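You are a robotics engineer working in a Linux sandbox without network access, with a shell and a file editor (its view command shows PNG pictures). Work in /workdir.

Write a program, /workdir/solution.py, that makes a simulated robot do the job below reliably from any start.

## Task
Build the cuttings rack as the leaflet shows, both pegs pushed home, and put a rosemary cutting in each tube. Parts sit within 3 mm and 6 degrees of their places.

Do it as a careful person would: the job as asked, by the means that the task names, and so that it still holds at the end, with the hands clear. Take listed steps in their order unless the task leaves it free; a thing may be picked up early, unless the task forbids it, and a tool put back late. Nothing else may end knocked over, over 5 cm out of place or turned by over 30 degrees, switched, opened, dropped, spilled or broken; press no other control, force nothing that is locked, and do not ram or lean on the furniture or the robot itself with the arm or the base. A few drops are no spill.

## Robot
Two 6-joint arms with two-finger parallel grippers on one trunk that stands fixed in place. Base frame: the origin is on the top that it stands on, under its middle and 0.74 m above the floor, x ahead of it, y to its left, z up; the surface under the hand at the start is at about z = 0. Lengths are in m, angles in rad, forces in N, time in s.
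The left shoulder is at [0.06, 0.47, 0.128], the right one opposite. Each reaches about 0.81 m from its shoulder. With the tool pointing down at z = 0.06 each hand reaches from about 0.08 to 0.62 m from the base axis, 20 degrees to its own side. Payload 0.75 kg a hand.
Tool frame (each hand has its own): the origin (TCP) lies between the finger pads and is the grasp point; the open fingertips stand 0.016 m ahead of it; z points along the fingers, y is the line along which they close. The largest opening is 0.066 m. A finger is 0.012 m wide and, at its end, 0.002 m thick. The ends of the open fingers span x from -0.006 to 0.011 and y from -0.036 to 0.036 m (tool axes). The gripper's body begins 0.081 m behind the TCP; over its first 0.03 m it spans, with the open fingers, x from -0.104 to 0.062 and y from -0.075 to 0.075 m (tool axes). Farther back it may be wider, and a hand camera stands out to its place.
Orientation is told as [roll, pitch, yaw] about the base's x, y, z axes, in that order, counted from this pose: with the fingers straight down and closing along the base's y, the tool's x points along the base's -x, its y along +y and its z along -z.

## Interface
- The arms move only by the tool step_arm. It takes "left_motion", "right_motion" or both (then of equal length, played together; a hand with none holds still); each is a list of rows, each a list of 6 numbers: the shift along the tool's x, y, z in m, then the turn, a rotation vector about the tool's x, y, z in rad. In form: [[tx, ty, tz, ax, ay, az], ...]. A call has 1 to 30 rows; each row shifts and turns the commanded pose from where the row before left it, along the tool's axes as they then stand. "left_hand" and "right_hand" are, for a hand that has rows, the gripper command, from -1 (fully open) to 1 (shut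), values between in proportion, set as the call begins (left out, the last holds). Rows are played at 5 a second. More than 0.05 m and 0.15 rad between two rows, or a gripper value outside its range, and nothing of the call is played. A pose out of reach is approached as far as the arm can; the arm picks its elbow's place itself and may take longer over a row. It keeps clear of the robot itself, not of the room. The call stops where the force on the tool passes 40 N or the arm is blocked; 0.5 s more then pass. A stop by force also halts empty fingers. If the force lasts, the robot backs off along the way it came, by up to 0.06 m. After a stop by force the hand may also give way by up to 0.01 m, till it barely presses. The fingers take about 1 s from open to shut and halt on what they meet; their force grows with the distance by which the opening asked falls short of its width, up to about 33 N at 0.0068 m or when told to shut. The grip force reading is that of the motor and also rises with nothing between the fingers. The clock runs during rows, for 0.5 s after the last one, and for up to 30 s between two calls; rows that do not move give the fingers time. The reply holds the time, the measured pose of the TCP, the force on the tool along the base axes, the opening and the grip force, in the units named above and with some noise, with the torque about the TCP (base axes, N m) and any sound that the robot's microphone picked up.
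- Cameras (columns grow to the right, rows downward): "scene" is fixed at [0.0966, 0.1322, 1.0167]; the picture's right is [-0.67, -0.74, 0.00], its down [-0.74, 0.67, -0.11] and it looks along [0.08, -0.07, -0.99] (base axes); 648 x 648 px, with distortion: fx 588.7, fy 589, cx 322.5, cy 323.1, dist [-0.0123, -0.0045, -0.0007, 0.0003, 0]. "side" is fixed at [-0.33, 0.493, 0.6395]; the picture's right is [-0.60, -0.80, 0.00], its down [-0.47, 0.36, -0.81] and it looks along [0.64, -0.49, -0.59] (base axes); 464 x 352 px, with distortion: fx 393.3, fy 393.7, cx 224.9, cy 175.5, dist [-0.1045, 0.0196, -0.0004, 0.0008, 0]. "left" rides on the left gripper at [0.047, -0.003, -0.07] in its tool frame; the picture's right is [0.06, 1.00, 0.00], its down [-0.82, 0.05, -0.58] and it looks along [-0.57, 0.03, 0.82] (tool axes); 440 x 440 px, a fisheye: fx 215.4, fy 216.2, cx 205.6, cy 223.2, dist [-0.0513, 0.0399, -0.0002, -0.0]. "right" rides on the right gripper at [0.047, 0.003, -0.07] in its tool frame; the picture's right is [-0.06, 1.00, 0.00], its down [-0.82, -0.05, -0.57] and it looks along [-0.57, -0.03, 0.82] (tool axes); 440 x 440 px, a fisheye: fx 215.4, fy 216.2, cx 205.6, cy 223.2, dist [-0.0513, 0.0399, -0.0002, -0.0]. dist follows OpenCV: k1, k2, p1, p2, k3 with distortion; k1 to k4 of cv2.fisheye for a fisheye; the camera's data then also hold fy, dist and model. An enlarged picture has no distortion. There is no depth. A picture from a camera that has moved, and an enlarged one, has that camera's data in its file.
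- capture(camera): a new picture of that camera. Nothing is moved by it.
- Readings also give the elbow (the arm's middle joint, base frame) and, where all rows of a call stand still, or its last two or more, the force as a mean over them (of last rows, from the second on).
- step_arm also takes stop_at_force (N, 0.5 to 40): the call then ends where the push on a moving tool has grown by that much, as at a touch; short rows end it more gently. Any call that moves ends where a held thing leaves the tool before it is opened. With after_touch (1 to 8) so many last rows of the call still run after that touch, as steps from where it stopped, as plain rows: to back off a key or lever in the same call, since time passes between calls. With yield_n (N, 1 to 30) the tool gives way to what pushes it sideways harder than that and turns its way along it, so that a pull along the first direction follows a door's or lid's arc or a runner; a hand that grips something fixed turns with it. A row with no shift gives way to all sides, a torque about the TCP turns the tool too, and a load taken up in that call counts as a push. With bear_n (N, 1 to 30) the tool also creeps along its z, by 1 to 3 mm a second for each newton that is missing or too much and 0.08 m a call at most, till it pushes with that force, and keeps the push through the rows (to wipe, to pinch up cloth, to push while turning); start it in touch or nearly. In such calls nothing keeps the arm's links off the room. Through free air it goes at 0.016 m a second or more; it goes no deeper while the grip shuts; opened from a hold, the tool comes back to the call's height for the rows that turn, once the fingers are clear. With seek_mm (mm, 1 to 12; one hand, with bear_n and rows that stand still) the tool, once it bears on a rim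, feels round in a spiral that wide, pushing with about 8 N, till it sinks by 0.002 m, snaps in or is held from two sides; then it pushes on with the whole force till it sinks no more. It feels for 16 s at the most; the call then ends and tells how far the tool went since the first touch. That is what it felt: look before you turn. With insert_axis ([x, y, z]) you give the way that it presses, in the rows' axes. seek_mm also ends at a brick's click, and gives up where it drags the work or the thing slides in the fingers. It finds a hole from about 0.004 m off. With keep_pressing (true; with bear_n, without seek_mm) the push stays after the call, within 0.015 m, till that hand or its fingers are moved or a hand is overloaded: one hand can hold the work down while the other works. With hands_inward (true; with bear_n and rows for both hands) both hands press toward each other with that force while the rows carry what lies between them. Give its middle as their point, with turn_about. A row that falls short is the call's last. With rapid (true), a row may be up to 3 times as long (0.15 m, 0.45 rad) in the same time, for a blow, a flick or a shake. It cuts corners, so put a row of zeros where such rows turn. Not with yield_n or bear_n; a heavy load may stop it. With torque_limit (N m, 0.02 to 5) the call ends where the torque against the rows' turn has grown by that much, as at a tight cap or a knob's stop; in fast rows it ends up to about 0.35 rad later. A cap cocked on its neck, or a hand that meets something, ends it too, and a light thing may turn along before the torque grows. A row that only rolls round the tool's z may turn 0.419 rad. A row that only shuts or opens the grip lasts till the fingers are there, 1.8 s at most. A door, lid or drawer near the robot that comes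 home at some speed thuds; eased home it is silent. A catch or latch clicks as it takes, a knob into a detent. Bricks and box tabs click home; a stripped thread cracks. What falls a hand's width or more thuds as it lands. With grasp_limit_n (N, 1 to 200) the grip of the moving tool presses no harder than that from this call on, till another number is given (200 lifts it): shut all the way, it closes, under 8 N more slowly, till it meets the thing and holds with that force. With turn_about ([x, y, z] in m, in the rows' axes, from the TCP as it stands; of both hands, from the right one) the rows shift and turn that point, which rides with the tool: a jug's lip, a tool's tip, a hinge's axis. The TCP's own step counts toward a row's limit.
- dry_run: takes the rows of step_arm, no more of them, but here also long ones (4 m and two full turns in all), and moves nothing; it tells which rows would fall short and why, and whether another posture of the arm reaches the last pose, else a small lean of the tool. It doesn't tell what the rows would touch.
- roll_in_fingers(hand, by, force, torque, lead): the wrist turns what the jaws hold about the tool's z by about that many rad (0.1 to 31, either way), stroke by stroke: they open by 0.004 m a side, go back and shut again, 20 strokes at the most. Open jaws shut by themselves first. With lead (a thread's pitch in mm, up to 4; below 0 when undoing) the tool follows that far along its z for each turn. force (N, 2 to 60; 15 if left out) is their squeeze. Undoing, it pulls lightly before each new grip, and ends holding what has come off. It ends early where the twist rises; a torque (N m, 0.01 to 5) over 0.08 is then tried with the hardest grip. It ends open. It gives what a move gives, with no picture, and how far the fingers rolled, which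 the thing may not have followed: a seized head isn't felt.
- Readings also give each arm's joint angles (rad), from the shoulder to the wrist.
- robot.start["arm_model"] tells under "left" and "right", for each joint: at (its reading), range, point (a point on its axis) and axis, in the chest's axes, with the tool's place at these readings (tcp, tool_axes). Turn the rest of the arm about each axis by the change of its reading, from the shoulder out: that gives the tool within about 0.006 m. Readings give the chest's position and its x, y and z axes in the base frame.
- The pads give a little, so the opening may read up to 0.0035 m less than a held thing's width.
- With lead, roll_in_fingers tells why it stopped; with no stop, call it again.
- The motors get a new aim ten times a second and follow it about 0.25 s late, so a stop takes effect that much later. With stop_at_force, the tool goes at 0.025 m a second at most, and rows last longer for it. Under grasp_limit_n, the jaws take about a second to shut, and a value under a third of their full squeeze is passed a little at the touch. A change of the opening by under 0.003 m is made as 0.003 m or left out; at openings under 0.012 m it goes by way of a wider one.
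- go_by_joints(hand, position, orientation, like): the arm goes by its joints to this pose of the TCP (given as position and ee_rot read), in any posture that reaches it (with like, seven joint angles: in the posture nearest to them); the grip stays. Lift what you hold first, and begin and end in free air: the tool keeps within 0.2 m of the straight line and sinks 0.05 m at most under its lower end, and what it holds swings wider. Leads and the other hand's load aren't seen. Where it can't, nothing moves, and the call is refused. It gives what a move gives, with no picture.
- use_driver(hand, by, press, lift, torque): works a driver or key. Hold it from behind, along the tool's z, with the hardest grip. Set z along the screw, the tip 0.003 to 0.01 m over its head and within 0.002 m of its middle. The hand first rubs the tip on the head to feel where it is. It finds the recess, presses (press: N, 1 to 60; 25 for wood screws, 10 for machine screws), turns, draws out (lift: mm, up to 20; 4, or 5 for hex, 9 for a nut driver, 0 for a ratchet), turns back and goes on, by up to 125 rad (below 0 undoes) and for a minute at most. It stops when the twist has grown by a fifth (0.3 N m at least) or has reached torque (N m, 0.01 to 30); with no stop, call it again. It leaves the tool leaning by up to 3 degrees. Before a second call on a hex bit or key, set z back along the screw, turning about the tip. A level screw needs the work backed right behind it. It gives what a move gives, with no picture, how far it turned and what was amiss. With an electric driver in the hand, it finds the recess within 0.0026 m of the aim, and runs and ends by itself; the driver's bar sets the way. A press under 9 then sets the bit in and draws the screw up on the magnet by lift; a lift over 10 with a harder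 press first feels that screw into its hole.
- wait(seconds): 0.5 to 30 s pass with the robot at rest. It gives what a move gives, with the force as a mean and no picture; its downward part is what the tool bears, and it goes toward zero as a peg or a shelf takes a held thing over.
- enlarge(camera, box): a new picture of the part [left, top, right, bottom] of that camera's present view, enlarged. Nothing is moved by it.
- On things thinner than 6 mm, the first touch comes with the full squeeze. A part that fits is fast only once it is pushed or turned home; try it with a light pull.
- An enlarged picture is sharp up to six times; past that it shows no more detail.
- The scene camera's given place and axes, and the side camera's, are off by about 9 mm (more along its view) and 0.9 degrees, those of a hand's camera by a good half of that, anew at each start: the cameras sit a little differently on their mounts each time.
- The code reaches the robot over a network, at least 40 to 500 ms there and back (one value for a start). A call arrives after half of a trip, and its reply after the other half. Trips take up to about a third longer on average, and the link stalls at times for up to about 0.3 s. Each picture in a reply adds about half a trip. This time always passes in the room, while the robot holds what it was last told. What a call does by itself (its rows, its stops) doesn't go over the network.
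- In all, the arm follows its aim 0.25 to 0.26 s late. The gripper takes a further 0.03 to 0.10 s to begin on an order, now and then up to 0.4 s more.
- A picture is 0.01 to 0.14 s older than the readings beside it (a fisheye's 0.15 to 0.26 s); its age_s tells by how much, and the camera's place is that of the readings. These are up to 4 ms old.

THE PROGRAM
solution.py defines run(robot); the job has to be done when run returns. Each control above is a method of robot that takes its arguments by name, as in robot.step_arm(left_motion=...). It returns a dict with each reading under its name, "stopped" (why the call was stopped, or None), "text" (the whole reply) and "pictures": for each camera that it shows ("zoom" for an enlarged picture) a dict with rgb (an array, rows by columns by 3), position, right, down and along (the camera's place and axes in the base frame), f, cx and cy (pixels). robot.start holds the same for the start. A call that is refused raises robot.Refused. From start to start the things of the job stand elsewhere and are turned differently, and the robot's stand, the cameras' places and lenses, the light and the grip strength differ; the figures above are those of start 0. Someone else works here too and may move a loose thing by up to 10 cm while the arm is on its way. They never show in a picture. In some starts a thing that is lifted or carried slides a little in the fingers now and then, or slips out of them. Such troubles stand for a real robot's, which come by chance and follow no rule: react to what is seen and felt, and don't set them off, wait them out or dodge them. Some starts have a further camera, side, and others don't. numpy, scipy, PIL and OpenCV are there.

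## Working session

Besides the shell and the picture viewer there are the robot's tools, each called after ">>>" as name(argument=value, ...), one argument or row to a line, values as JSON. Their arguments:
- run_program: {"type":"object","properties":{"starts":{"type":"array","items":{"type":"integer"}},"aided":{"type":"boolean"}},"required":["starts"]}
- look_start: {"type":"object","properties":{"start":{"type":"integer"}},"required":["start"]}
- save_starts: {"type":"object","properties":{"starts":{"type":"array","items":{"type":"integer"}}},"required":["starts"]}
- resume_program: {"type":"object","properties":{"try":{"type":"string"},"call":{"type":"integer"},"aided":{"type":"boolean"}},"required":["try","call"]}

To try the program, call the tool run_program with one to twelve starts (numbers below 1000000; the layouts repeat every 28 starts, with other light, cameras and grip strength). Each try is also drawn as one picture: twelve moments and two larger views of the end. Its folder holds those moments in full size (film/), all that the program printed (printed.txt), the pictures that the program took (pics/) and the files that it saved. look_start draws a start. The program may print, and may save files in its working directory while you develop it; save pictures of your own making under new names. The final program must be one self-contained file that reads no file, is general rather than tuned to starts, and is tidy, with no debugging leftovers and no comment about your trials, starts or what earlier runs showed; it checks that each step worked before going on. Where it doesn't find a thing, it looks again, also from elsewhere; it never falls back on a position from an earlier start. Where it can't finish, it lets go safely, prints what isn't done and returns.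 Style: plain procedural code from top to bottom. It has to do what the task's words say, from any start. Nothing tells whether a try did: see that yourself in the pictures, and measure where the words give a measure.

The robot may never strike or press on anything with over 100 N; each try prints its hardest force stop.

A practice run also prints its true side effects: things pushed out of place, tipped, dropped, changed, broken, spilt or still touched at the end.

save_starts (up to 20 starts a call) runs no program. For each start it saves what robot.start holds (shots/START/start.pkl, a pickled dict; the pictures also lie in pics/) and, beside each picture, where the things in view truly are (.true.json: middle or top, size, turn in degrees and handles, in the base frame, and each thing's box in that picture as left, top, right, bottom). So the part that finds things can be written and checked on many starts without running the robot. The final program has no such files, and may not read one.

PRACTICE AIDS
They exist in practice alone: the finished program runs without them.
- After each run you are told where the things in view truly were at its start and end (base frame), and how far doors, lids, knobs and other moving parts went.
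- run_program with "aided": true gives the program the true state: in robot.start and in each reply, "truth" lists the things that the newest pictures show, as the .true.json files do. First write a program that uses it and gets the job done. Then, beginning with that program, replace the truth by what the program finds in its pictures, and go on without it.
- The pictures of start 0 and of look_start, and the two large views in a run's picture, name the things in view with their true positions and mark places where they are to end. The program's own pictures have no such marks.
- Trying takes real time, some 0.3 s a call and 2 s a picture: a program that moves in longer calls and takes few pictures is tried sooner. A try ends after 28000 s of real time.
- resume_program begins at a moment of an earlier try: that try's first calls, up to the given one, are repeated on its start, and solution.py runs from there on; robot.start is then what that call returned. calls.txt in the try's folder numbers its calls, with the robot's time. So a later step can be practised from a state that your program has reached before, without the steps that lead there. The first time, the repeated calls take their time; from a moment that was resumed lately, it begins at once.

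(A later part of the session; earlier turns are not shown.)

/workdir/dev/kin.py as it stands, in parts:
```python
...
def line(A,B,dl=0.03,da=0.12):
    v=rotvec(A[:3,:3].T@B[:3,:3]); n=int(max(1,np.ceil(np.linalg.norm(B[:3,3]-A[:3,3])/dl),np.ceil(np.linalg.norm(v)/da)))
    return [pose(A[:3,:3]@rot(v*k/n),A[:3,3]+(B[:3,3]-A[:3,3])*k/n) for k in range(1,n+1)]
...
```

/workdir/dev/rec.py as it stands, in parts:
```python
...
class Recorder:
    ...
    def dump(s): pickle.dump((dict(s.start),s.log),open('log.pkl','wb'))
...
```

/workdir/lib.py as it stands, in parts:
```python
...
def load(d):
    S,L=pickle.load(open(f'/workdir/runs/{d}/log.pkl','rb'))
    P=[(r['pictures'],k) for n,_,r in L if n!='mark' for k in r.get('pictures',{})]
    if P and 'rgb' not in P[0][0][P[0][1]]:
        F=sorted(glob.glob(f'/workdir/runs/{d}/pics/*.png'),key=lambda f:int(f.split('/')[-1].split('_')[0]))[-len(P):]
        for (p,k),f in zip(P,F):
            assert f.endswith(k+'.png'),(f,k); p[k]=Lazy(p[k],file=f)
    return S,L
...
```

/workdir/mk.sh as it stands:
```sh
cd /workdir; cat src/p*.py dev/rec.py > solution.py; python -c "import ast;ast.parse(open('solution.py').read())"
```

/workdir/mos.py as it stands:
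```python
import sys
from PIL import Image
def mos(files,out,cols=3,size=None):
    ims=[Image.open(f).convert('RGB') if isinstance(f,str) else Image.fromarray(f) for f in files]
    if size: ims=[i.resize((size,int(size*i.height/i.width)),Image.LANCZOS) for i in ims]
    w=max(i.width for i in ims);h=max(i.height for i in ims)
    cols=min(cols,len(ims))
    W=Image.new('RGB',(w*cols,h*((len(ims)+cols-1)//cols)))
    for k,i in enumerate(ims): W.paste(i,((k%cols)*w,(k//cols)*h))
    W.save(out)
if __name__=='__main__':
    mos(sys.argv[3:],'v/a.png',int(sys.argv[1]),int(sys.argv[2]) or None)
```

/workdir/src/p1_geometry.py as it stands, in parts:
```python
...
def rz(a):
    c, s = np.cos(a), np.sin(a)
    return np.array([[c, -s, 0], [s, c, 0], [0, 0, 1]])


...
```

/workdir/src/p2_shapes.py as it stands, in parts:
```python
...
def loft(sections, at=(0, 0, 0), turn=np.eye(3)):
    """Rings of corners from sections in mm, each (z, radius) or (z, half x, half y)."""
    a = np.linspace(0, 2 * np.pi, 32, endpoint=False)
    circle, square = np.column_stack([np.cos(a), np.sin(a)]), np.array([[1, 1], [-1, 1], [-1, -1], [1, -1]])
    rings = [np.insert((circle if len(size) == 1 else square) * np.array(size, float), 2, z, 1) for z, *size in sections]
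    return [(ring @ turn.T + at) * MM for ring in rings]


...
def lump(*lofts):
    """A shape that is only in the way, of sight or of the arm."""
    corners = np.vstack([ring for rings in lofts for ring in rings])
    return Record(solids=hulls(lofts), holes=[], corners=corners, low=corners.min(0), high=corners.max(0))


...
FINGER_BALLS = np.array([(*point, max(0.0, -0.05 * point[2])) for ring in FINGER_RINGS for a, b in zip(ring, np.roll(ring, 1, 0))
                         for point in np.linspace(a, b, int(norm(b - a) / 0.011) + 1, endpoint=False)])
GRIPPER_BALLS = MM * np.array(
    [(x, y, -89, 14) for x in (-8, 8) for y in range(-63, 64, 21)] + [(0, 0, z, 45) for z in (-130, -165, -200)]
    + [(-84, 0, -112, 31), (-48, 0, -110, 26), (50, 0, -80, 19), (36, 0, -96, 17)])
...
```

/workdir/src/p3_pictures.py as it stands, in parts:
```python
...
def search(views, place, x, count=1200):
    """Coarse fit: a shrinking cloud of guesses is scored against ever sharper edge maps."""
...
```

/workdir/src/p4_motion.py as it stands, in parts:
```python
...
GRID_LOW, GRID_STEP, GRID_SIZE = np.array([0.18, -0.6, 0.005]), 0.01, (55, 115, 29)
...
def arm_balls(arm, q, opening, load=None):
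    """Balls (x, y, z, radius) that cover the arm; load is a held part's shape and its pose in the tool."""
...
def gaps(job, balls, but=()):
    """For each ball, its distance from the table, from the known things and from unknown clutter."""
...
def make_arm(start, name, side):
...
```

```bash
cd /workdir; cat src/p3*.py; cat lib.py ed.py show.py q1.py mkres.py
```

```text
# ---------------------------------------------------------------- pictures and edge fitting

def make_picture(data):
    """A picture with its lens and its camera's given pose; blinds are the (shape, pose) that ride in front of it."""
    u, _, v = np.linalg.svd(np.column_stack([data["right"], data["down"], data["along"]]))
    return Record(rgb=data["rgb"], focus=np.array([data["f"], data.get("fy", data["f"])]),
                  centre=np.array([data["cx"], data["cy"]]), model=data.get("model"), dist=data.get("dist"),
                  camera=pose(u @ v, data["position"]), blinds=[], cache={})


def to_pixel(pic, X):
    """Pixels of points that are given in the camera's frame."""
    k = pic.dist
    if pic.model == "fisheye":
        r = norm(X[..., :2])[..., None] + 1e-12
        t = np.arctan2(r, X[..., 2:])
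        flat = X[..., :2] / r * t * np.polyval([k[3], k[2], k[1], k[0], 1], t * t)
    else:
        flat = X[..., :2] / np.maximum(X[..., 2:], 1e-6)
        if pic.model:
            flat = flat * np.polyval([k[4], k[1], k[0], 1], np.minimum(norm(flat)[..., None] ** 2, 2))
    return flat * pic.focus + pic.centre


def project(pic, points):
    return to_pixel(pic, apply(inv(pic.camera), points))


def on_plane(pic, pixel, z):
    """The point at height z that shows at a pixel."""
    flat = (np.asarray(pixel, float) - pic.centre) / pic.focus
    t = norm(flat) + 1e-9
    ray = pic.camera[:3, :3] @ (np.append(flat / t * np.sin(t), np.cos(t)) if pic.model == "fisheye" else [*flat, 1])
    return pic.camera[:3, 3] + ray * (z - pic.camera[2, 3]) / min(ray[2], -0.01)


def in_picture(pic, pixels, margin=4):
    inside = ((pixels > margin) & (pixels < np.array(pic.rgb.shape[1::-1]) - 1 - margin)).all(-1)
    return inside & (norm(pixels - pic.centre) < 1.04 * pic.focus[0]) if pic.model == "fisheye" else inside


def sample(image, pixels):
    grid = np.asarray(pixels, np.float32)
    return cv2.remap(image, grid[..., 0], grid[..., 1], cv2.INTER_LINEAR, borderMode=cv2.BORDER_REPLICATE)


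def cut_out(pic, point, radius, pixel_size=0.0):
    """The part of a picture around a point, scaled down where its pixels are finer than pixel_size there."""
    per_metre = pic.focus[0] / norm(point - pic.camera[:3, 3])
    middle, half, size = project(pic, point), 1.3 * radius * per_metre, np.array(pic.rgb.shape[1::-1])
    low, high = np.clip(middle - half, 0, size - 16).astype(int), np.clip(middle + half, 16, size).astype(int)
    rgb = pic.rgb[low[1]:max(high[1], low[1] + 16), low[0]:max(high[0], low[0] + 16)]
    scale = 1 / max(1.0, pixel_size * per_metre)
    rgb = cv2.resize(rgb, None, fx=scale, fy=scale, interpolation=cv2.INTER_AREA)
    return Record(**{**vars(pic), "rgb": rgb, "focus": pic.focus * scale,
                     "centre": (pic.centre - low + 0.5) * scale - 0.5, "cache": {}})


def tone(pic):
    """The picture with even contrast in light and shade, and its colours stressed."""
    if "tone" not in pic.cache:
        value = np.sqrt(pic.rgb.astype(np.float32) + 6)
        value *= 10 / np.percentile(value, 75)
        grey = value.mean(2, keepdims=True)
        pic.cache["tone"] = cv2.GaussianBlur(grey, (0, 0), 0.6)[..., None] + 2.5 * cv2.GaussianBlur(value - grey, (0, 0), 1)
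    return pic.cache["tone"]


def edge_maps(pic, blur):
    """For eight directions, how much of an edge across that direction lies within about blur pixels."""
    if "edges" not in pic.cache:
        gx, gy = (cv2.Sobel(tone(pic), cv2.CV_32F, *order, scale=0.125) for order in ((1, 0), (0, 1)))
        xx, xy, yy = ((a * b).mean(2) for a, b in ((gx, gx), (gx, gy), (gy, gy)))
        pic.cache["edges"] = []
        for c, s in [(float(np.cos(a)), float(np.sin(a))) for a in np.arange(8) * np.pi / 8]:
            across = np.maximum(xx * c * c + 2 * xy * c * s + yy * s * s, 0)
            edge = np.maximum(np.sqrt(across) - 1.7 * np.sqrt(np.maximum(xx + yy - across, 0)), 0) ** 2
            pic.cache["edges"].append(edge / (edge + 0.04))
    if pic.cache.get("blur") != blur:
        disc = cv2.getStructuringElement(cv2.MORPH_ELLIPSE, (2 * (blur // 2) + 1,) * 2)
        maps = [cv2.GaussianBlur(cv2.dilate(edges, disc), (0, 0), 0.6 * blur) for edges in pic.cache["edges"]]
        pic.cache.update(blur=blur, maps=np.array(maps))
    return pic.cache["maps"]


def in_sight(pic, points, others):
    """Which points the picture shows, with neither the fingers nor the other things in the way."""
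    seen = in_picture(pic, project(pic, points))
    for shape, T in [*((blind, pic.camera @ at) for blind, at in pic.blinds), *others]:
        seen &= ~hidden(shape, apply(inv(T), points), apply(inv(T), pic.camera[:3, 3]), 0.002)
    return seen


def visible_edges(pic, camera, shape, T, others):
    """The edge points of the shape at T that the camera sees: the points, their pixels and the edges' normals."""
    points, ways = outline(shape, apply(inv(T), camera[:3, 3]))
    seen = inv(camera) @ T
    X = apply(seen, points)
    pixels = to_pixel(pic, X)
    along = to_pixel(pic, apply(seen, points + 1e-4 * ways)) - pixels
    keep = np.flatnonzero((X[:, 2] > 0.01) & in_picture(pic, pixels) & (norm(along) > 2.5e-5 * pic.focus[0] / norm(X)))
    blinds = [(blind, camera @ at) for blind, at in pic.blinds]
    for other, at in [(shape, T), *blinds, *others]:
        skin = 0.0004 if at is T else 0.002
        keep = keep[~hidden(other, apply(inv(at) @ T, points[keep]), apply(inv(at), camera[:3, 3]), skin)]
    return points[keep], pixels[keep], unit(along[keep])[:, ::-1] * [1, -1]


def direction_index(normals):
    return np.round(np.arctan2(normals[:, 1], normals[:, 0]) * 8 / np.pi).astype(int) % 8


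def linearise(views, place, x):
    """The visible edges of each view (picture, shape, things in the way), and how their pixels move with x.

    place(x) gives the camera's and the shape's pose for each view; x counts in units of its expected spread.
    """
    moved, found = [place(x + 0.01 * change) for change in np.eye(len(x))], []
    for k, ((pic, shape, others), (camera, T)) in enumerate(zip(views, place(x))):
        points, pixels, normals = visible_edges(pic, camera, shape, T, others)
        if len(points):
            slope = [(to_pixel(pic, apply(inv(m[k][0]) @ m[k][1], points)) - pixels) / 0.01 for m in moved]
            found.append(Record(pic=pic, pixels=pixels, normals=normals, slope=np.stack(slope, -1)))
    return found


def search(views, place, x, count=1200):
    """Coarse fit: a shrinking cloud of guesses is scored against ever sharper edge maps."""
    rng, found = np.random.default_rng(0), linearise(views, place, x)
    total = sum(len(edges.pixels) for edges in found)
    if total < 15:
        return x
    for edges in found:
        keep = np.linspace(0, len(edges.pixels) - 1, int(np.ceil(len(edges.pixels) * min(1, 300 / total)))).astype(int)
        edges.pixels, edges.slope, edges.index = edges.pixels[keep], edges.slope[keep], direction_index(edges.normals[keep])
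    slope = np.vstack([edges.slope for edges in found])
    gains, axes = np.linalg.eigh(np.einsum("nij,nik->jk", slope, slope) / len(slope))
    cloud = best = np.vstack([np.zeros(len(x)), rng.normal(size=(3 * count, len(x)))])
    for blur in [b for b in (8, 5, 5, 3, 3, 2, 2, 1, 1) if b <= max(1, np.sqrt(gains.sum()) / 2.5)]:
        score = -0.002 * ((cloud + x) ** 2).sum(1)
        for edges in found:
            maps = edge_maps(edges.pic, blur)
            at = edges.pixels + 0.5 + (cloud @ edges.slope.reshape(-1, len(x)).T).reshape(len(cloud), -1, 2)
            at = np.clip(at, 0, np.array(maps.shape[:0:-1]) - 1).astype(int)
            score += maps[edges.index, at[..., 1], at[..., 0]].sum(1) / len(slope)
        best = cloud[np.argsort(-score)[:count // 30]]
        jitter = rng.normal(size=(count, len(x))) * np.minimum(0.7 * blur / np.sqrt(np.abs(gains) + 1e-9), 0.5) @ axes.T
        cloud = np.vstack([best, best[rng.integers(len(best), size=count)] + jitter * rng.uniform(0.3, 1.2, (count, 1))])
    return x + best[0]


def contrasts(image, edges, steps):
    """How fast an image changes at the steps along each edge point's normal."""
    normals = edges.normals[:, None]
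    line = edges.pixels[:, None] + np.r_[steps[0] - 0.5, steps, steps[-1] + 0.5][:, None] * normals
    profile = sum(sample(image, line + aside * normals[..., ::-1] * [1, -1]) for aside in (-1.5, 0, 1.5)) / 3
    contrast = np.sqrt(((profile[:, 2:] - profile[:, :-2]) ** 2).mean(2))
    a, b, c = contrast[:, :-2], contrast[:, 1:-1], contrast[:, 2:]
    return ((b >= a) & (b > c)) * b, steps[1:-1] + np.clip(0.25 * (a - c) / np.minimum(a - 2 * b + c, -1e-9), -1, 1)


def edge_offsets(edges, window):
    """Along each normal: how far off the likeliest edge within the window lies, and its strength.

    The edge is picked by tone, then located in linear light, where blur does not shift it.
    """
    if "linear" not in edges.pic.cache:
        edges.pic.cache["linear"] = cv2.GaussianBlur((edges.pic.rgb / np.float32(255)) ** 2, (0, 0), 0.6)
    steps, rows = np.arange(-np.ceil(2 * window) - 1, np.ceil(2 * window) + 1.5, 0.5), np.arange(len(edges.pixels))
    strength, rough = contrasts(tone(edges.pic), edges, steps)
    best = (strength / (strength + 0.4) * np.exp(-0.5 * (steps[1:-1] / window) ** 2)).argmax(1)
    peak, fine = contrasts(edges.pic.cache["linear"], edges, steps)
    rough = rough[rows, best]
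    peak *= np.abs(fine - rough[:, None]) < 1
    return np.where(peak.max(1) > 0, fine[rows, peak.argmax(1)], rough), strength[rows, best]


def polish(views, place, x, windows=(3, 2, 1.5, 1.0)):
    """Fine fit by robust least squares. Gives x, its covariance and the share of the edges that truly show."""
    result = Record(x=x, covariance=np.eye(len(x)), support=0.0, count=0)
    for window in windows:
        found = linearise(views, place, x)
        if not found:
            break
        A = np.vstack([np.einsum("ni,nij->nj", edges.normals, edges.slope) for edges in found])
        offset, strength = np.hstack([edge_offsets(edges, window) for edges in found])
        step = np.zeros(len(x))
        for _ in range(4):
            weight = strength ** 2 / (strength ** 2 + 0.03) / (1 + ((offset - A @ step) / (0.6 * window)) ** 2) ** 2 / 2.25
            covariance = np.linalg.inv((A.T * weight) @ A + np.eye(len(x)))
            step = covariance @ (A.T @ (weight * offset) - x)
        x = x + step
        support = np.mean(strength ** 2 / (strength ** 2 + 0.02) * np.exp(-((offset - A @ step) / 0.9) ** 2))
        result = Record(x=x, covariance=covariance, support=support, count=len(offset))
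    return result


import sys,glob,pickle,time; sys.path.insert(0,'/workdir')
for f in sorted(glob.glob('/workdir/src/p*.py')): exec(compile(open(f).read(),f,'exec'))
from mos import mos
np.set_printoptions(precision=3,suppress=True,linewidth=200)
class Lazy(dict):
    def __missing__(s,k):
        if k=='rgb': return cv2.imread(s['file'])[...,::-1].copy()
        raise KeyError(k)
def load(d):
    S,L=pickle.load(open(f'/workdir/runs/{d}/log.pkl','rb'))
    P=[(r['pictures'],k) for n,_,r in L if n!='mark' for k in r.get('pictures',{})]
    if P and 'rgb' not in P[0][0][P[0][1]]:
        F=sorted(glob.glob(f'/workdir/runs/{d}/pics/*.png'),key=lambda f:int(f.split('/')[-1].split('_')[0]))[-len(P):]
        for (p,k),f in zip(P,F):
            assert f.endswith(k+'.png'),(f,k); p[k]=Lazy(p[k],file=f)
    return S,L
class Replay:
    def __init__(s,L): s.it=iter([e for e in L if e[0] in('enlarge','capture')])
    def enlarge(s,**k): return next(s.it)[2]
    capture=enlarge
def job_for(S,L):
    job=Record(robot=Replay(L),tried=[],mast=np.eye(4),places=rack_places(),arms=[make_arm(S,'left',-1),make_arm(S,'right',1)],parts=[],height_doubt=0.01,rng=np.random.default_rng(0),last_seen=np.array([0.3,0,0]),clutter=np.ones(GRID_SIZE),lenses={k:make_picture(v) for k,v in S['pictures'].items()})
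    for a in job.arms: a.parked=True
    return job
def draw(pic,things,others=(),scale=1,im=None):
    if im is None: im=cv2.resize(np.ascontiguousarray(pic.rgb),None,fx=scale,fy=scale,interpolation=cv2.INTER_CUBIC)
    for shape,T in things:
        P,U,N=visible_edges(pic,pic.camera,shape,T,[*others,*[t for t in things if t[1] is not T]])
        if not len(P): continue
        off,st=edge_offsets(Record(pic=pic,pixels=U,normals=N),1.0)
        for u,o,s in zip(U,off,st):
            cv2.circle(im,tuple(int(round(((c+0.5)*scale-0.5)*16)) for c in u),10,(0,255,0) if abs(o)<1 and s>0.12 else (255,0,255),-1,cv2.LINE_AA,4)
    return im
def yaw(T): return np.degrees(np.arctan2(T[1,0],T[0,0]))

NAMES={'base':'slate base','rail':'oak rail','upright':'oak upright','peg':'walnut peg','tube':'clear tube','cutting':'corked cutting'}
def miss(truth,kind,T):
    c=[np.array(t['centre']) for t in truth if t['name']==NAMES.get(kind)]
    if not c: return np.zeros(3)
    d=middle_of(SHAPES[kind],T)-np.array(c); return d[norm(d).argmin()]*1000
def DEBUG(*a): pass
def hand_pics(job,L,zoom=False):
    out={'left':[],'right':[]}
    for n,k,r in L:
        if r and 'left_position' in r: note(job,r)
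        elif r and k.get('camera') in out and (n=='capture' or zoom):
            arm=job.arms[k['camera']=='right']; pic=make_picture(list(r['pictures'].values())[0]); pic.q,pic.opening=arm.q,arm.opening
            out[arm.name].append(seat(arm,pic))
    return out
def first_survey(job,pic):
    for kind in ("leaflet", *PLATES): find(job, pic, kind)
    job.parts = [part for part in job.parts if part.kind in PLATES]
    level_scene_camera(job, pic); job.base = loose(job, "base")[0]; job.base.state = "set"
    for kind in WANTED: find(job, pic, kind)
def states(d,only=None):
    """(call number, tag, state, last hand picture) for each mark"""
    S,L=load(d); n=0; last=None; out=[]; truth=None
    for name,k,r in L:
        if name=='mark':
            pic=None
            if last and (only is None or n in only):
                a=Record(**r['arms'][last[0]=='right']); pic=make_picture(last[1]); pic.q,pic.opening=last[2] if last[2] is not None else a.q,a.opening; seat(a,pic)
            out.append(Record(n=n,tag=k,state=r,pic=pic,arm=pic and a,truth=truth))
        else:
            n+=1
            if r.get('truth'): truth=r['truth']
            if k.get('camera') in('left','right'): last=(k['camera'],list(r['pictures'].values())[0],None)
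    return out
def things_of(m):
    T=[(SHAPES[k],P) for k,s,P in m.state['parts'] if s in('loose','set')]
    if m.arm.held: T.append((SHAPES[m.arm.held],tool_pose(m.arm)@m.arm.in_tool))
    return T
def job_at(d,n):
    m=[m for m in states(d,[n]) if m.n==n][-1]; J=pickle.load(open(f'/workdir/runs/{d}/job.pkl','rb'))
    job=Record(robot=None,tried=[],mast=np.eye(4),arms=[Record(**a) for a in m.state['arms']],places=rack_places(),height_doubt=0.001,lenses=J.lenses,clutter=J.clutter,rng=np.random.default_rng(0),last_seen=np.array([0.3,0,0]),
        parts=[Record(kind=k,shape=SHAPES[k],state=s,pose=T,tried=[]) for k,s,T in m.state['parts']])
    job.base=[p for p in job.parts if p.kind=='base'][0]
    for a in job.arms:
        if a.held: a.held=[p for p in job.parts if p.state=='held' and p.kind==a.held][0]
    for s in job.places:
        for p in job.parts:
            if p.state=='set' and p.kind==s.kind and norm((job.base.pose@s.pose-p.pose)[:3,3])<0.02: s.part=p
    return job,m
def sub(f,a,b,n=1):
    f='/workdir/src/'+[g for g in __import__('os').listdir('/workdir/src') if g.startswith(f)][0]
    s=open(f).read(); assert s.count(a)>=1,(f,a); open(f,'w').write(s.replace(a,b) if n==0 else s.replace(a,b,n))
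def block(f,a,b,new):
    """replace from the start of text a up to the start of text b (or the end)"""
    f='/workdir/src/'+[g for g in __import__('os').listdir('/workdir/src') if g.startswith(f)][0]
    s=open(f).read(); i=s.index(a); j=s.index(b,i+1) if b else len(s); open(f,'w').write(s[:i]+new+s[j:])
from lib import *
# show.py run cols size overlay n1 n2 ...
d=sys.argv[1]; cols,size,ov=map(int,sys.argv[2:5]); M=states(d,list(map(int,sys.argv[5:]))); S,L=load(d); calls=[e for e in L if e[0]!='mark']; ims=[]
for n in map(int,sys.argv[5:]):
    ms=[m for m in M if m.n==n]
    if ms and ov: im=draw(ms[-1].pic,things_of(ms[-1]),scale=size/440)
    else: im=cv2.resize(list(calls[n-1][2]['pictures'].values())[0]['rgb'],(size,size),interpolation=cv2.INTER_CUBIC)
    cv2.putText(im,str(n),(5,25),0,0.8,(255,255,0),2); ims.append(im)
mos(ims,'v/a.png',cols)
from lib import *
d=sys.argv[1]; S,L=load(d); C=[e for e in L if e[0]!='mark']; M=states(d,[])
for n in map(int,sys.argv[2:]):
    m=[m for m in M if m.n<=n][-1]; name,k,r=C[n-1]
    if 'left_position' not in r: continue
    job=Record(mast=np.eye(4),arms=[Record(**a) for a in m.state['arms']],parts=[Record(kind=k_,shape=SHAPES[k_],state=s,pose=T) for k_,s,T in m.state['parts']],clutter=pickle.load(open(f'runs/{d}/job.pkl','rb')).clutter)
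    note(job,r); arm=job.arms['right_motion' in k]
    B=arm_balls(arm,arm.q,arm.opening); t,kn,c=gaps(job,B)
    i=np.argmin(np.minimum(t,kn)[B[:,3]>0.01]); bb=B[B[:,3]>0.01]
    print(n,arm.name,'q',arm.q,'tcp',tool_pose(arm)[:3,3],'z',tool_pose(arm)[:3,2],'x',tool_pose(arm)[:3,0],'F',r[arm.name+'_force'],'M',r[arm.name+'_wrist_torque'],'open',arm.opening,'\n   gaps finger',t[B[:,3]<=0.01].min().round(4),kn[B[:,3]<=0.01].min().round(4),'body',t[B[:,3]>0.01].min().round(4),kn[B[:,3]>0.01].min().round(4),'clutter',c.min().round(4),i,bb[i],r['stopped'] and r['stopped'][:60])
# mkres.py run n experiment.py : solution.py that restores the job as it was at mark n and runs experiment(job)
from lib import *
import base64,zlib
d,n,f=sys.argv[1],int(sys.argv[2]),sys.argv[3]
m=[m for m in states(d,[n]) if m.n==n][-1]; import os
J=pickle.load(open(f'runs/{d}/job.pkl','rb')) if os.path.exists(f'runs/{d}/job.pkl') else Record(lenses={k:make_picture(v) for k,v in load(d)[0]['pictures'].items()},clutter=np.zeros(GRID_SIZE) + GRID_LOW[2] + GRID_STEP * np.arange(GRID_SIZE[2]) - 0.03)
for l in J.lenses.values(): l.rgb=np.zeros_like(l.rgb); l.cache={}
blob=base64.b64encode(zlib.compress(pickle.dumps((m.state,J.clutter.astype(np.float16),J.lenses)))).decode()
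src=''.join(open(p).read() for p in sorted(glob.glob('src/p*.py')))+open('dev/rec.py').read()
src+=f'''
import base64,zlib
def build(robot):
    state,clutter,lenses=pickle.loads(zlib.decompress(base64.b64decode("{blob}")))
    job=Record(robot=robot,arms=[Record(**a) for a in state['arms']],places=rack_places(),height_doubt=0.001,ready=True,rng=np.random.default_rng(0),last_seen=np.array([0.3,0,0]),lenses=lenses,clutter=clutter.astype(float),
        parts=[Record(kind=k,shape=SHAPES[k],state=s,pose=T,tried=[]) for k,s,T in state['parts']])
    job.base=[p for p in job.parts if p.kind=='base'][0]; robot.job=job; robot.n={n}
    for a in job.arms:
        if a.held: a.held=[p for p in job.parts if p.state=='held' and p.kind==a.held][0]
    for s in job.places:
        for p in job.parts:
            if p.state=='set' and p.kind==s.kind and norm((job.base.pose@s.pose-p.pose)[:3,3])<0.02: s.part=p
    experiment(job)
'''+open(f).read()
open('solution.py','w').write(src); compile(src,'s','exec')
```

```bash
cd /workdir; sh mk.sh; cat > e1.py <<'E'
from lib import *
import re,collections
out=pickle.load(open('runs/022_start39/dry.pkl','rb'))
c=collections.Counter(re.sub(r'[-\d.]+','#',t)[:260] for _,_,t in out)
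for k,v in c.most_common(12): print(v,k)
print([t for _,_,t in out if 'body' in t][:3])
E
python e1.py
```

```text
260 every row is in reach
41 right hand would fall short: row # (row #: the arm would meet the robot's body; short by # m and # rad; no clear posture reaches the last pose from here; it does with the tool turned by [#, #, #] rad about the base axes)
29 right hand would fall short: row #, #, # (row #: the arm would meet the robot's body; short by # m and # rad; no clear posture reaches the last pose from here)
26 right hand would fall short: row #, # (row #: the arm would meet the robot's body; short by # m and # rad; no clear posture reaches the last pose from here)
23 right hand would fall short: row #, #, #, #, # (row #: the arm would meet the robot's body; short by # m and # rad; no clear posture reaches the last pose from here)
21 right hand would fall short: row #, #, #, # (row #: the arm would meet the robot's body; short by # m and # rad; no clear posture reaches the last pose from here)
19 right hand would fall short: row #, # (row #: the arm would meet the robot's body; short by # m and # rad; no clear posture reaches the last pose from here; it does with the tool turned by [#, #, #] rad about the base axes)
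14 right hand would fall short: row #, #, # (row #: the arm would meet the robot's body; short by # m and # rad; no clear posture reaches the last pose from here; it does with the tool turned by [#, #, #] rad about the base axes)
13 right hand would fall short: row #, #, #, #, #, # (row #: the arm would meet the robot's body; short by # m and # rad; no clear posture reaches the last pose from here)
13 right hand would fall short: row #, #, #, #, # (row #: the arm would meet the robot's body; short by # m and # rad; no clear posture reaches the last pose from here; it does with the tool turned by [#, #, #] rad about the base axes)
9 right hand would fall short: row # (row #: the arm would meet the robot's body; short by # m and # rad; no clear posture reaches the last pose from here)
8 right hand would fall short: row #, #, #, # (row #: the arm would meet the robot's body; short by # m and # rad; no clear posture reaches the last pose from here; it does with the tool turned by [#, #, #] rad about the base axes)
["right hand would fall short: row 17, 18, 19, 20, 21, 22, 23, 24 (row 17: the arm would meet the robot's body; short by 0.004 m and 0.0 rad; no clear posture reaches the last pose from here)", "right hand would fall short: row 22, 23, 24 (row 22: the arm would meet the robot's body; short by 0.01 m and 0.0 rad; no clear posture reaches the last pose from here)", "right hand would fall short: row 24 (row 24: the arm would meet the robot's body; short by 0.01 m and 0.0 rad; no clear posture reaches the last pose from here)"]
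```

```bash
cd /workdir; cat > e1.py <<'E'
from lib import *
import re,collections
out=pickle.load(open('runs/022_start39/dry.pkl','rb'))
S,L=load('022_start39')
arms=[make_arm(S,'left',-1),make_arm(S,'right',1)]; arm=arms[1]
job=Record(arms=arms,parts=[],mast=np.eye(4),clutter=np.ones(GRID_SIZE))
rec=[]
for own,qs,t in out:
    if 'every row' in t: first=13; short=0
    else:
        m=re.search(r'\(row (\d+): (.*?); short by ([\d.]+) m',t)
        if not m or 'body' not in m.group(2): print('other',t[:150]); continue
        first=int(m.group(1))-12; short=float(m.group(3))
        if first<1: print('early',own,t[:100]); continue
    rec.append((own,qs,first,short))
pickle.dump(rec,open('v/rec.pkl','wb'))
def g(q):
    B=arm_balls(arm,q,0.04); _,k,_=gaps(job,B); body=B[:,3]>0.01
    i=k.argmin()
    return k[body].min(),k[~body].min(),i,B[i]
for own in (1,0):
    print('own',own)
    rows=[]
    for o,qs,first,short in rec:
        if o!=own: continue
        if first==13: a=g(qs[-1]); rows.append((min(a[:2]),0,a))
        else:
            q=qs[first]+(qs[first-1]-qs[first])*min(1,short/0.01); a=g(q); rows.append((min(a[:2]),1,a))
    for stop in (0,1):
        v=np.array([r[0] for r in rows if r[1]==stop])*1000; print(' stop',stop,len(v),np.percentile(v,[0,5,25,50,75,95,100]).round(1))
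    for r in sorted([r for r in rows if r[1]],key=lambda r:-r[0])[:25]: print('  ',round(r[2][0]*1000,1),round(r[2][1]*1000,1),r[2][2],r[2][3])
print(len(FINGER_BALLS),len(GRIPPER_BALLS))
E
python e1.py
```

```text
own 1
 stop 0 134 [-25.4  -5.7   5.2  21.   30.   30.   30. ]
 stop 1 116 [-29.8 -17.2  -3.5  12.3  27.7  30.   30. ]
   30.0 30.0 0 [ 0.225 -0.477  0.054  0.   ]
   30.0 30.0 0 [ 0.134 -0.325  0.058  0.   ]
   30.0 30.0 0 [ 0.107 -0.336  0.058  0.   ]
   30.0 30.0 0 [-0.008 -0.342  0.09   0.   ]
   30.0 30.0 0 [ 0.21  -0.439  0.045  0.   ]
   30.0 30.0 0 [ 0.156 -0.362  0.031  0.   ]
   30.0 30.0 0 [ 0.198 -0.518  0.08   0.   ]
   30.0 30.0 0 [ 0.161 -0.349  0.071  0.   ]
   30.0 30.0 0 [ 0.192 -0.349  0.051  0.   ]
   30.0 30.0 0 [ 0.105 -0.373  0.078  0.   ]
   30.0 30.0 0 [ 0.179 -0.514  0.077  0.   ]
   30.0 30.0 0 [ 0.118 -0.305  0.07   0.   ]
   30.0 30.0 0 [ 0.162 -0.338  0.065  0.   ]
   30.0 30.0 0 [ 0.236 -0.391  0.042  0.   ]
   30.0 30.0 0 [ 0.011 -0.33   0.06   0.   ]
   30.0 30.0 0 [ 0.185 -0.484  0.072  0.   ]
   30.0 30.0 0 [ 0.226 -0.465  0.043  0.   ]
   30.0 30.0 0 [ 0.041 -0.271  0.024  0.   ]
   30.0 30.0 0 [ 0.221 -0.417  0.051  0.   ]
   30.0 30.0 0 [ 0.155 -0.344  0.073  0.   ]
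   30.0 30.0 0 [ 0.076 -0.357  0.073  0.   ]
   30.0 30.0 0 [ 0.045 -0.315  0.06   0.   ]
   30.0 30.0 0 [ 0.158 -0.367  0.043  0.   ]
   30.0 30.0 0 [ 0.17  -0.452  0.079  0.   ]
   30.0 30.0 0 [ 0.058 -0.349  0.058  0.   ]
own 0
 stop 0 126 [-7.  -1.8 10.  18.  27.5 30.  30. ]
 stop 1 124 [-22.6 -12.2  -0.7   3.7   7.1  11.   13.6]
   24.7 13.6 44 [ 0.032 -0.048  0.07   0.001]
   30.0 13.3 13 [ 0.063 -0.003  0.052  0.   ]
   16.1 12.5 110 [ 0.03  -0.034  0.102  0.   ]
   30.0 11.9 19 [ 0.048 -0.048  0.054  0.   ]
   25.1 11.4 174 [ 0.035 -0.024  0.105  0.002]
   30.0 11.3 7 [-0.008 -0.044  0.081  0.   ]
   11.0 12.4 227 [-0.043 -0.043  0.184  0.014]
   30.0 10.8 128 [0.047 0.037 0.065 0.   ]
   17.1 10.7 12 [ 0.015 -0.047  0.064  0.   ]
   30.0 10.3 152 [ 0.005 -0.044  0.096  0.001]
   25.8 10.0 7 [-0.008 -0.042  0.101  0.   ]
   9.7 11.8 227 [-0.004 -0.04   0.145  0.014]
   9.7 15.2 226 [ 0.01  -0.021  0.17   0.014]
   9.5 9.5 207 [ 0.003 -0.019  0.157  0.003]
   30.0 9.5 20 [ 0.045 -0.045  0.062  0.   ]
   9.3 24.7 220 [0.002 0.033 0.164 0.014]
   9.5 9.2 78 [ 0.039 -0.012  0.104  0.002]
   30.0 8.8 0 [ 0.009 -0.044  0.065  0.   ]
   18.4 8.7 177 [ 0.035 -0.026  0.094  0.002]
   8.7 30.0 220 [-0.003 -0.033  0.174  0.014]
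   8.1 20.6 226 [ 0.024 -0.036  0.114  0.014]
   8.0 30.0 237 [ 0.022 -0.016  0.195  0.031]
   30.0 8.0 116 [ 0.044 -0.022  0.061  0.   ]
   8.8 7.9 191 [-0.026 -0.029  0.153  0.002]
   30.0 7.7 18 [ 0.038 -0.014  0.099  0.   ]
110 21
```

```bash
cd /workdir; cat > e2.py <<'E'
from lib import *
rec=pickle.load(open('v/rec.pkl','rb'))
S,L=load('022_start39')
arms=[make_arm(S,'left',-1),make_arm(S,'right',1)]; arm=arms[1]
print(S['arm_model']['right'])
free=[];edge=[]
for o,qs,first,short in rec:
    if not o: continue
    for q in qs[:first]: free.append(q)
    if first<13: edge.append(qs[first]+(qs[first-1]-qs[first])*min(1,short/0.01))
def loc(q,rot_=0):
    B=arm_balls(arm,q,0.04)[:-9]; P=B[:,:3]-arm.shoulder*[1,1,0]
    if rot_: P=P@rz(q[0])
    return P,B[:,3]
im=np.full((900,1800,3),255,np.uint8)
def px(a,b,o): return (int(o+a*3000),int(880-b*3000))
for q in free:
    P,r=loc(q)
    for p,rr in zip(P[::3],r[::3]): cv2.circle(im,px(np.hypot(*p[:2]),p[2],0),max(1,int(rr*3000)) if rr>0.01 else 1,(200,200,255) if rr>0.01 else (0,150,0),-1 if rr<0.01 else 1)
for q in free:
    P,r=loc(q)
    for p,rr in zip(P,r):
        if rr<0.01 and p[2]<0.1: cv2.circle(im,(int(1200+p[0]*2000),int(450-p[1]*2000)),1,(0,150,0) if p[2]<0.05 else (0,0,255),-1)
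for q in edge:
    P,r=loc(q); i=(np.hypot(P[:,0],P[:,1])-r).argmin(); p=P[i]
    cv2.circle(im,px(np.hypot(*p[:2])-r[i],p[2],0),4,(255,0,0) if r[i]<0.01 else (0,0,0),-1)
    cv2.circle(im,(int(1200+p[0]*2000),int(450-p[1]*2000)),4,(255,0,0) if r[i]<0.01 else (0,0,0),-1)
for k in range(0,31,5): cv2.line(im,px(k/100,0,0),px(k/100,0.3,0),(128,128,128)); cv2.line(im,px(0,k/100,0),px(0.3,k/100,0),(128,128,128))
cv2.circle(im,(1200,450),200,(0,0,0)); cv2.circle(im,(1200,450),140,(0,0,0))
cv2.imwrite('v/a.png',im[...,::-1])
E
python e2.py
```

```text
{'at': [0.88, 0.1576, 0.0, 1.31266, 0.0007, 1.68162, 0.87633], 'range': [[-3.05433, 3.05433], [-1.81514, 1.22173], [0.0, 0.0], [0.03491, 3.10669], [-3.05433, 3.05433], [-1.8326, 2.19911], [-3.05433, 3.05433]], 'point': [[0.06, -0.47, -0.048], [0.06, -0.47, 0.0], [0.06, -0.47, 0.0], [0.1275, -0.3884, 0.287], [0.2543, -0.235, 0.307], [0.3177, -0.1583, 0.3171], [0.3169, -0.1591, 0.2123]], 'axis': [[0.0, 0.0, 1.0], [-0.7707, 0.6372, 0.0], [0.0, 0.0, 0.0], [-0.7707, 0.6372, 0.0], [0.6339, 0.7668, 0.1003], [-0.7708, 0.6371, 0.0006], [-0.0071, -0.0076, -0.9999]], 'slides': [False, False, False, False, False, False, False], 'tcp': [0.3163, -0.1598, 0.1173], 'tool_axes': [[-1.0, -0.003, 0.0063], [-0.003, 1.0, -0.0076], [-0.0063, -0.0076, -1.0]]}
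```

View /workdir/v/a.png

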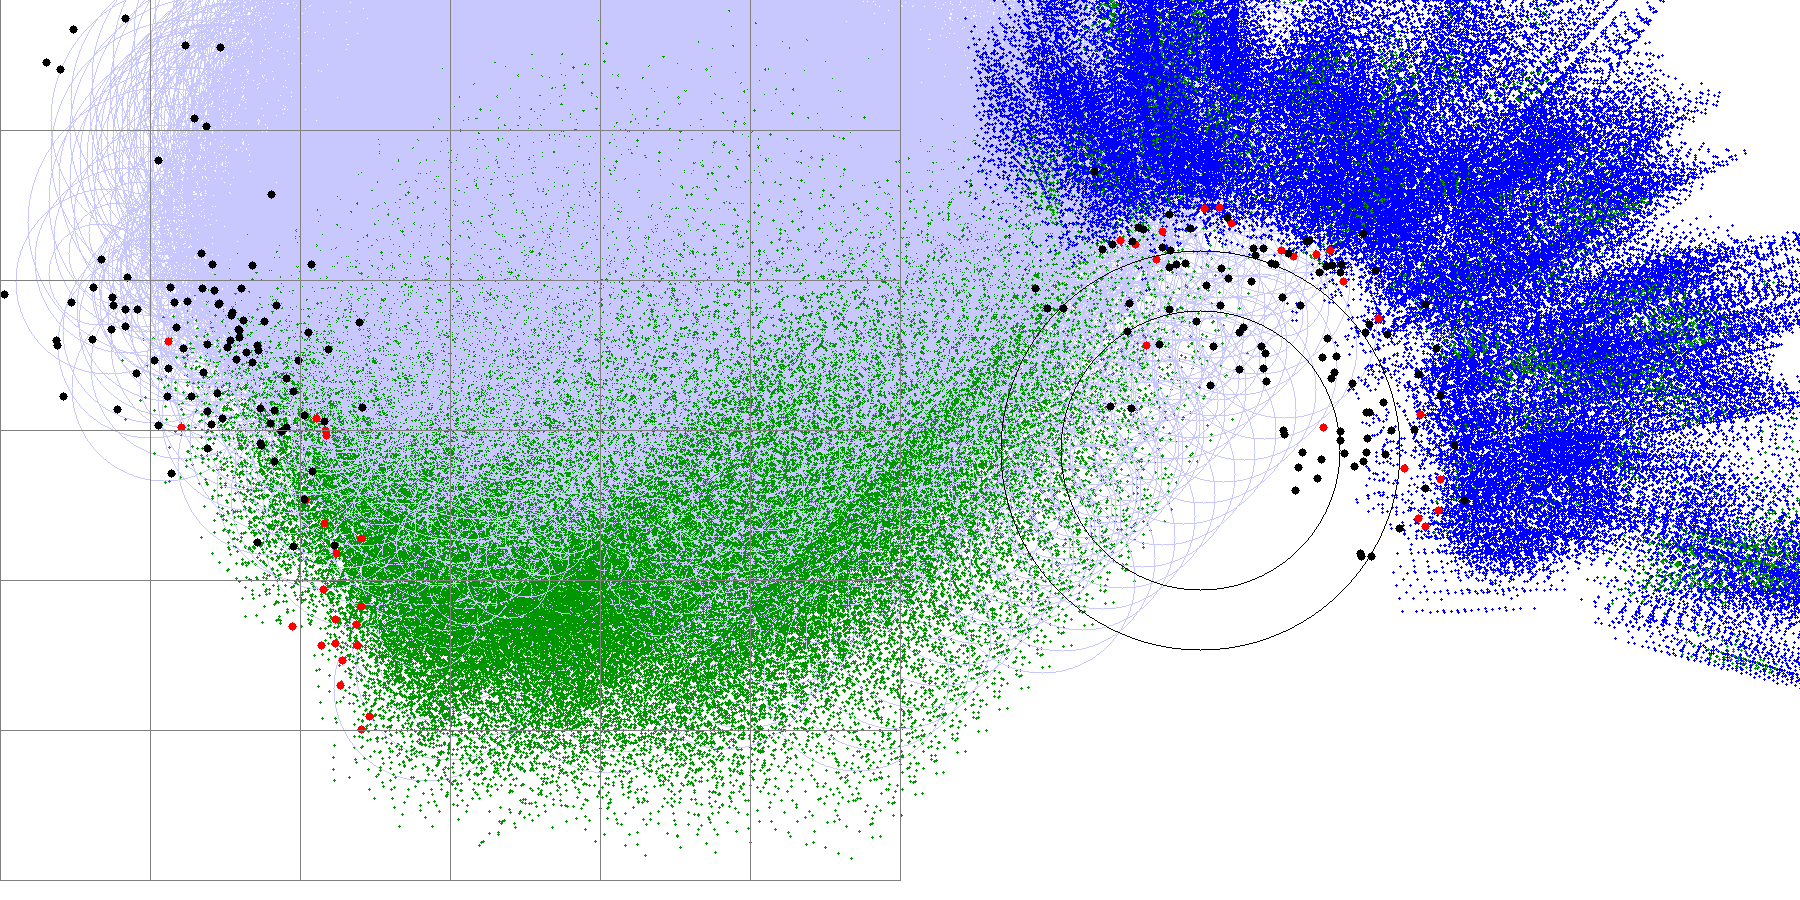

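```bash
cd /workdir; cat > e3.py <<'E'
from lib import *
import os,re,collections
for d in sorted(os.listdir('runs')):
    if not os.path.exists(f'runs/{d}/log.pkl') or d<'018': continue
    S,L=pickle.load(open(f'runs/{d}/log.pkl','rb')); n=0; hits=[]
    for name,k,r in L:
        if name=='mark': continue
        n+=1
        t=r.get('text','')
        for l in t.split('\n'):
            if re.search('reach|short|body|sound|thud|click|heard',l): hits.append((n,l[:140]))
    print(d,n,len(hits),hits[:4])
E
python e3.py
cat > e4.py <<'E'
from lib import *
import lib
rec=pickle.load(open('v/rec.pkl','rb'))
S,L=load('022_start39')
arms=[make_arm(S,'left',-1),make_arm(S,'right',1)]; arm=arms[1]
job=Record(arms=arms,parts=[],mast=np.eye(4),clutter=np.ones(GRID_SIZE))
def ev(own):
    st,fr=[],[]
    for o,qs,first,short in rec:
        if o!=own: continue
        q=qs[-1] if first==13 else qs[first]+(qs[first-1]-qs[first])*min(1,short/0.01)
        B=arm_balls(arm,q,0.04); _,k,_=gaps(job,B); body=B[:,3]>0.01
        (fr if first==13 else st).append(min(k[body].min()-0.003,k[~body].min())*1000)
    print('  stop',np.percentile(st,[0,5,25,50,75,95,100]).round(1),' free',np.percentile(fr,[0,5,25,50]).round(1))
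for sh in ([(0,118),(170,118)],[(0,120),(120,120),(185,105)],[(0,122),(180,118),(210,80)]):
    lib.ARM_STAND=lump(loft(sh)); print(sh); ev(1)
ev(0)
E
python e4.py; cat c12.py
```

```text
018_start7 55 0 []
019_start11 152 0 []
019_start18 845 0 []
019_start2 638 0 []
019_start3 837 0 []
019_start8 879 0 []
019_start9 724 0 []
020_start3 26 0 []
021_start29 809 0 []
021_start33 639 0 []
021_start36 710 0 []
021_start39 770 4 [(587, "right hand out of reach, approached as far as the arm can: row 4 (row 4: the arm would meet the robot's body; short by 0.004 m and 0.0 rad)"), (588, "right hand out of reach, approached as far as the arm can: row 3 (row 3: the arm would meet the robot's body; short by 0.003 m and 0.0 rad)"), (589, "right hand out of reach, approached as far as the arm can: row 4 (row 4: the arm would meet the robot's body; short by 0.005 m and 0.0 rad)"), (720, "right hand out of reach, approached as far as the arm can: row 8 (row 8: the arm would meet the robot's body; short by 0.004 m and 0.0 rad)")]
021_start40 614 0 []
021_start43 583 0 []
022_start39 5 0 []
[(0, 118), (170, 118)]
  stop [-63.3 -46.3 -36.3 -26.2 -13.6   0.1   5.6]  free [-53.7 -44.7 -30.1 -17.1]
[(0, 120), (120, 120), (185, 105)]
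  stop [-57.8 -46.  -34.4 -25.8 -15.1  -0.3   3.6]  free [-60.4 -40.9 -31.4 -16.7]
[(0, 122), (180, 118), (210, 80)]
  stop [-64.3 -52.  -43.1 -31.9 -21.6  -4.5   2.8]  free [-60.  -48.7 -35.3 -23.4]
  stop [-25.6 -15.2  -3.7   1.2   5.2  10.8  13.6]  free [-10.   -4.8   8.   17.5]
from c8 import *
for n in map(int,sys.argv[1:]):
    job=true_job(n); t=time.time(); out=[]
    import lib
    def mo(job,r): out.append(f'EARLY[{r.arm.name[0].upper()}w{r.hold.width*1000:.0f}:{r.cost:.1f} {r.put.pose[:2,3]}]'); r.pick.parts[0].pose=r.put.pose
    lib.move_over=mo; free_cuttings(job)
    while (spot:=next_place(job)):
        kind=spot.kind; parts=loose(job,kind)
        if not parts: out.append('-'); spot.part=make_part(kind,np.eye(4)); continue
        b=plan(job,parts,[goal_of(job,spot)],SETTING_GRIPS,30); t0=time.time()
        r=plan_shift(job,parts,spot,b.cost-2) if b.cost>3.5 else Record(arm=None)
        if r.arm:
            out.append(f'[{b.cost:.1f}->{r.arm.name[0].upper()}{round(np.degrees(angle(r.hold.in_tool[:3,2],-UP)))}w{r.hold.width*1000:.0f}:{r.cost:.1f} {time.time()-t0:.0f}s]'); r.pick.parts[0].pose=r.put.pose; continue
        if b.arm is None: out.append(kind[0].upper()+'!!'+str([middle_of(p.shape,p.pose)[:2].round(2).tolist() for p in parts])); p=parts[0]
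        else:
            lean=round(np.degrees(angle(b.hold.in_tool[:3,2],-UP)))
            if b.cost>2.5 or kind=='cutting': out.append(f'{kind[0]}{b.arm.name[0].upper()}{lean}:{b.cost:.1f}')
            p=b.pick.parts[0]
        p.pose=job.base.pose@spot.pose; p.state='set'; spot.part=p
    for spot in job.places[3:5]:
        o=[(cheapest(job,a,puts([(goal_of(job,spot)[0]@pose(p=0.008*UP),goal_of(job,spot)[0][:3,2]*0.01,h.cost)],16,h.in_tool),0,30).cost,a.name[0],k) for k,h in enumerate(PRESSES) for a in job.arms]
        out.append('press %.1f%s%d'%min(o))
    print(n,' '.join(out),'%.0fs'%(time.time()-t),flush=True)
```

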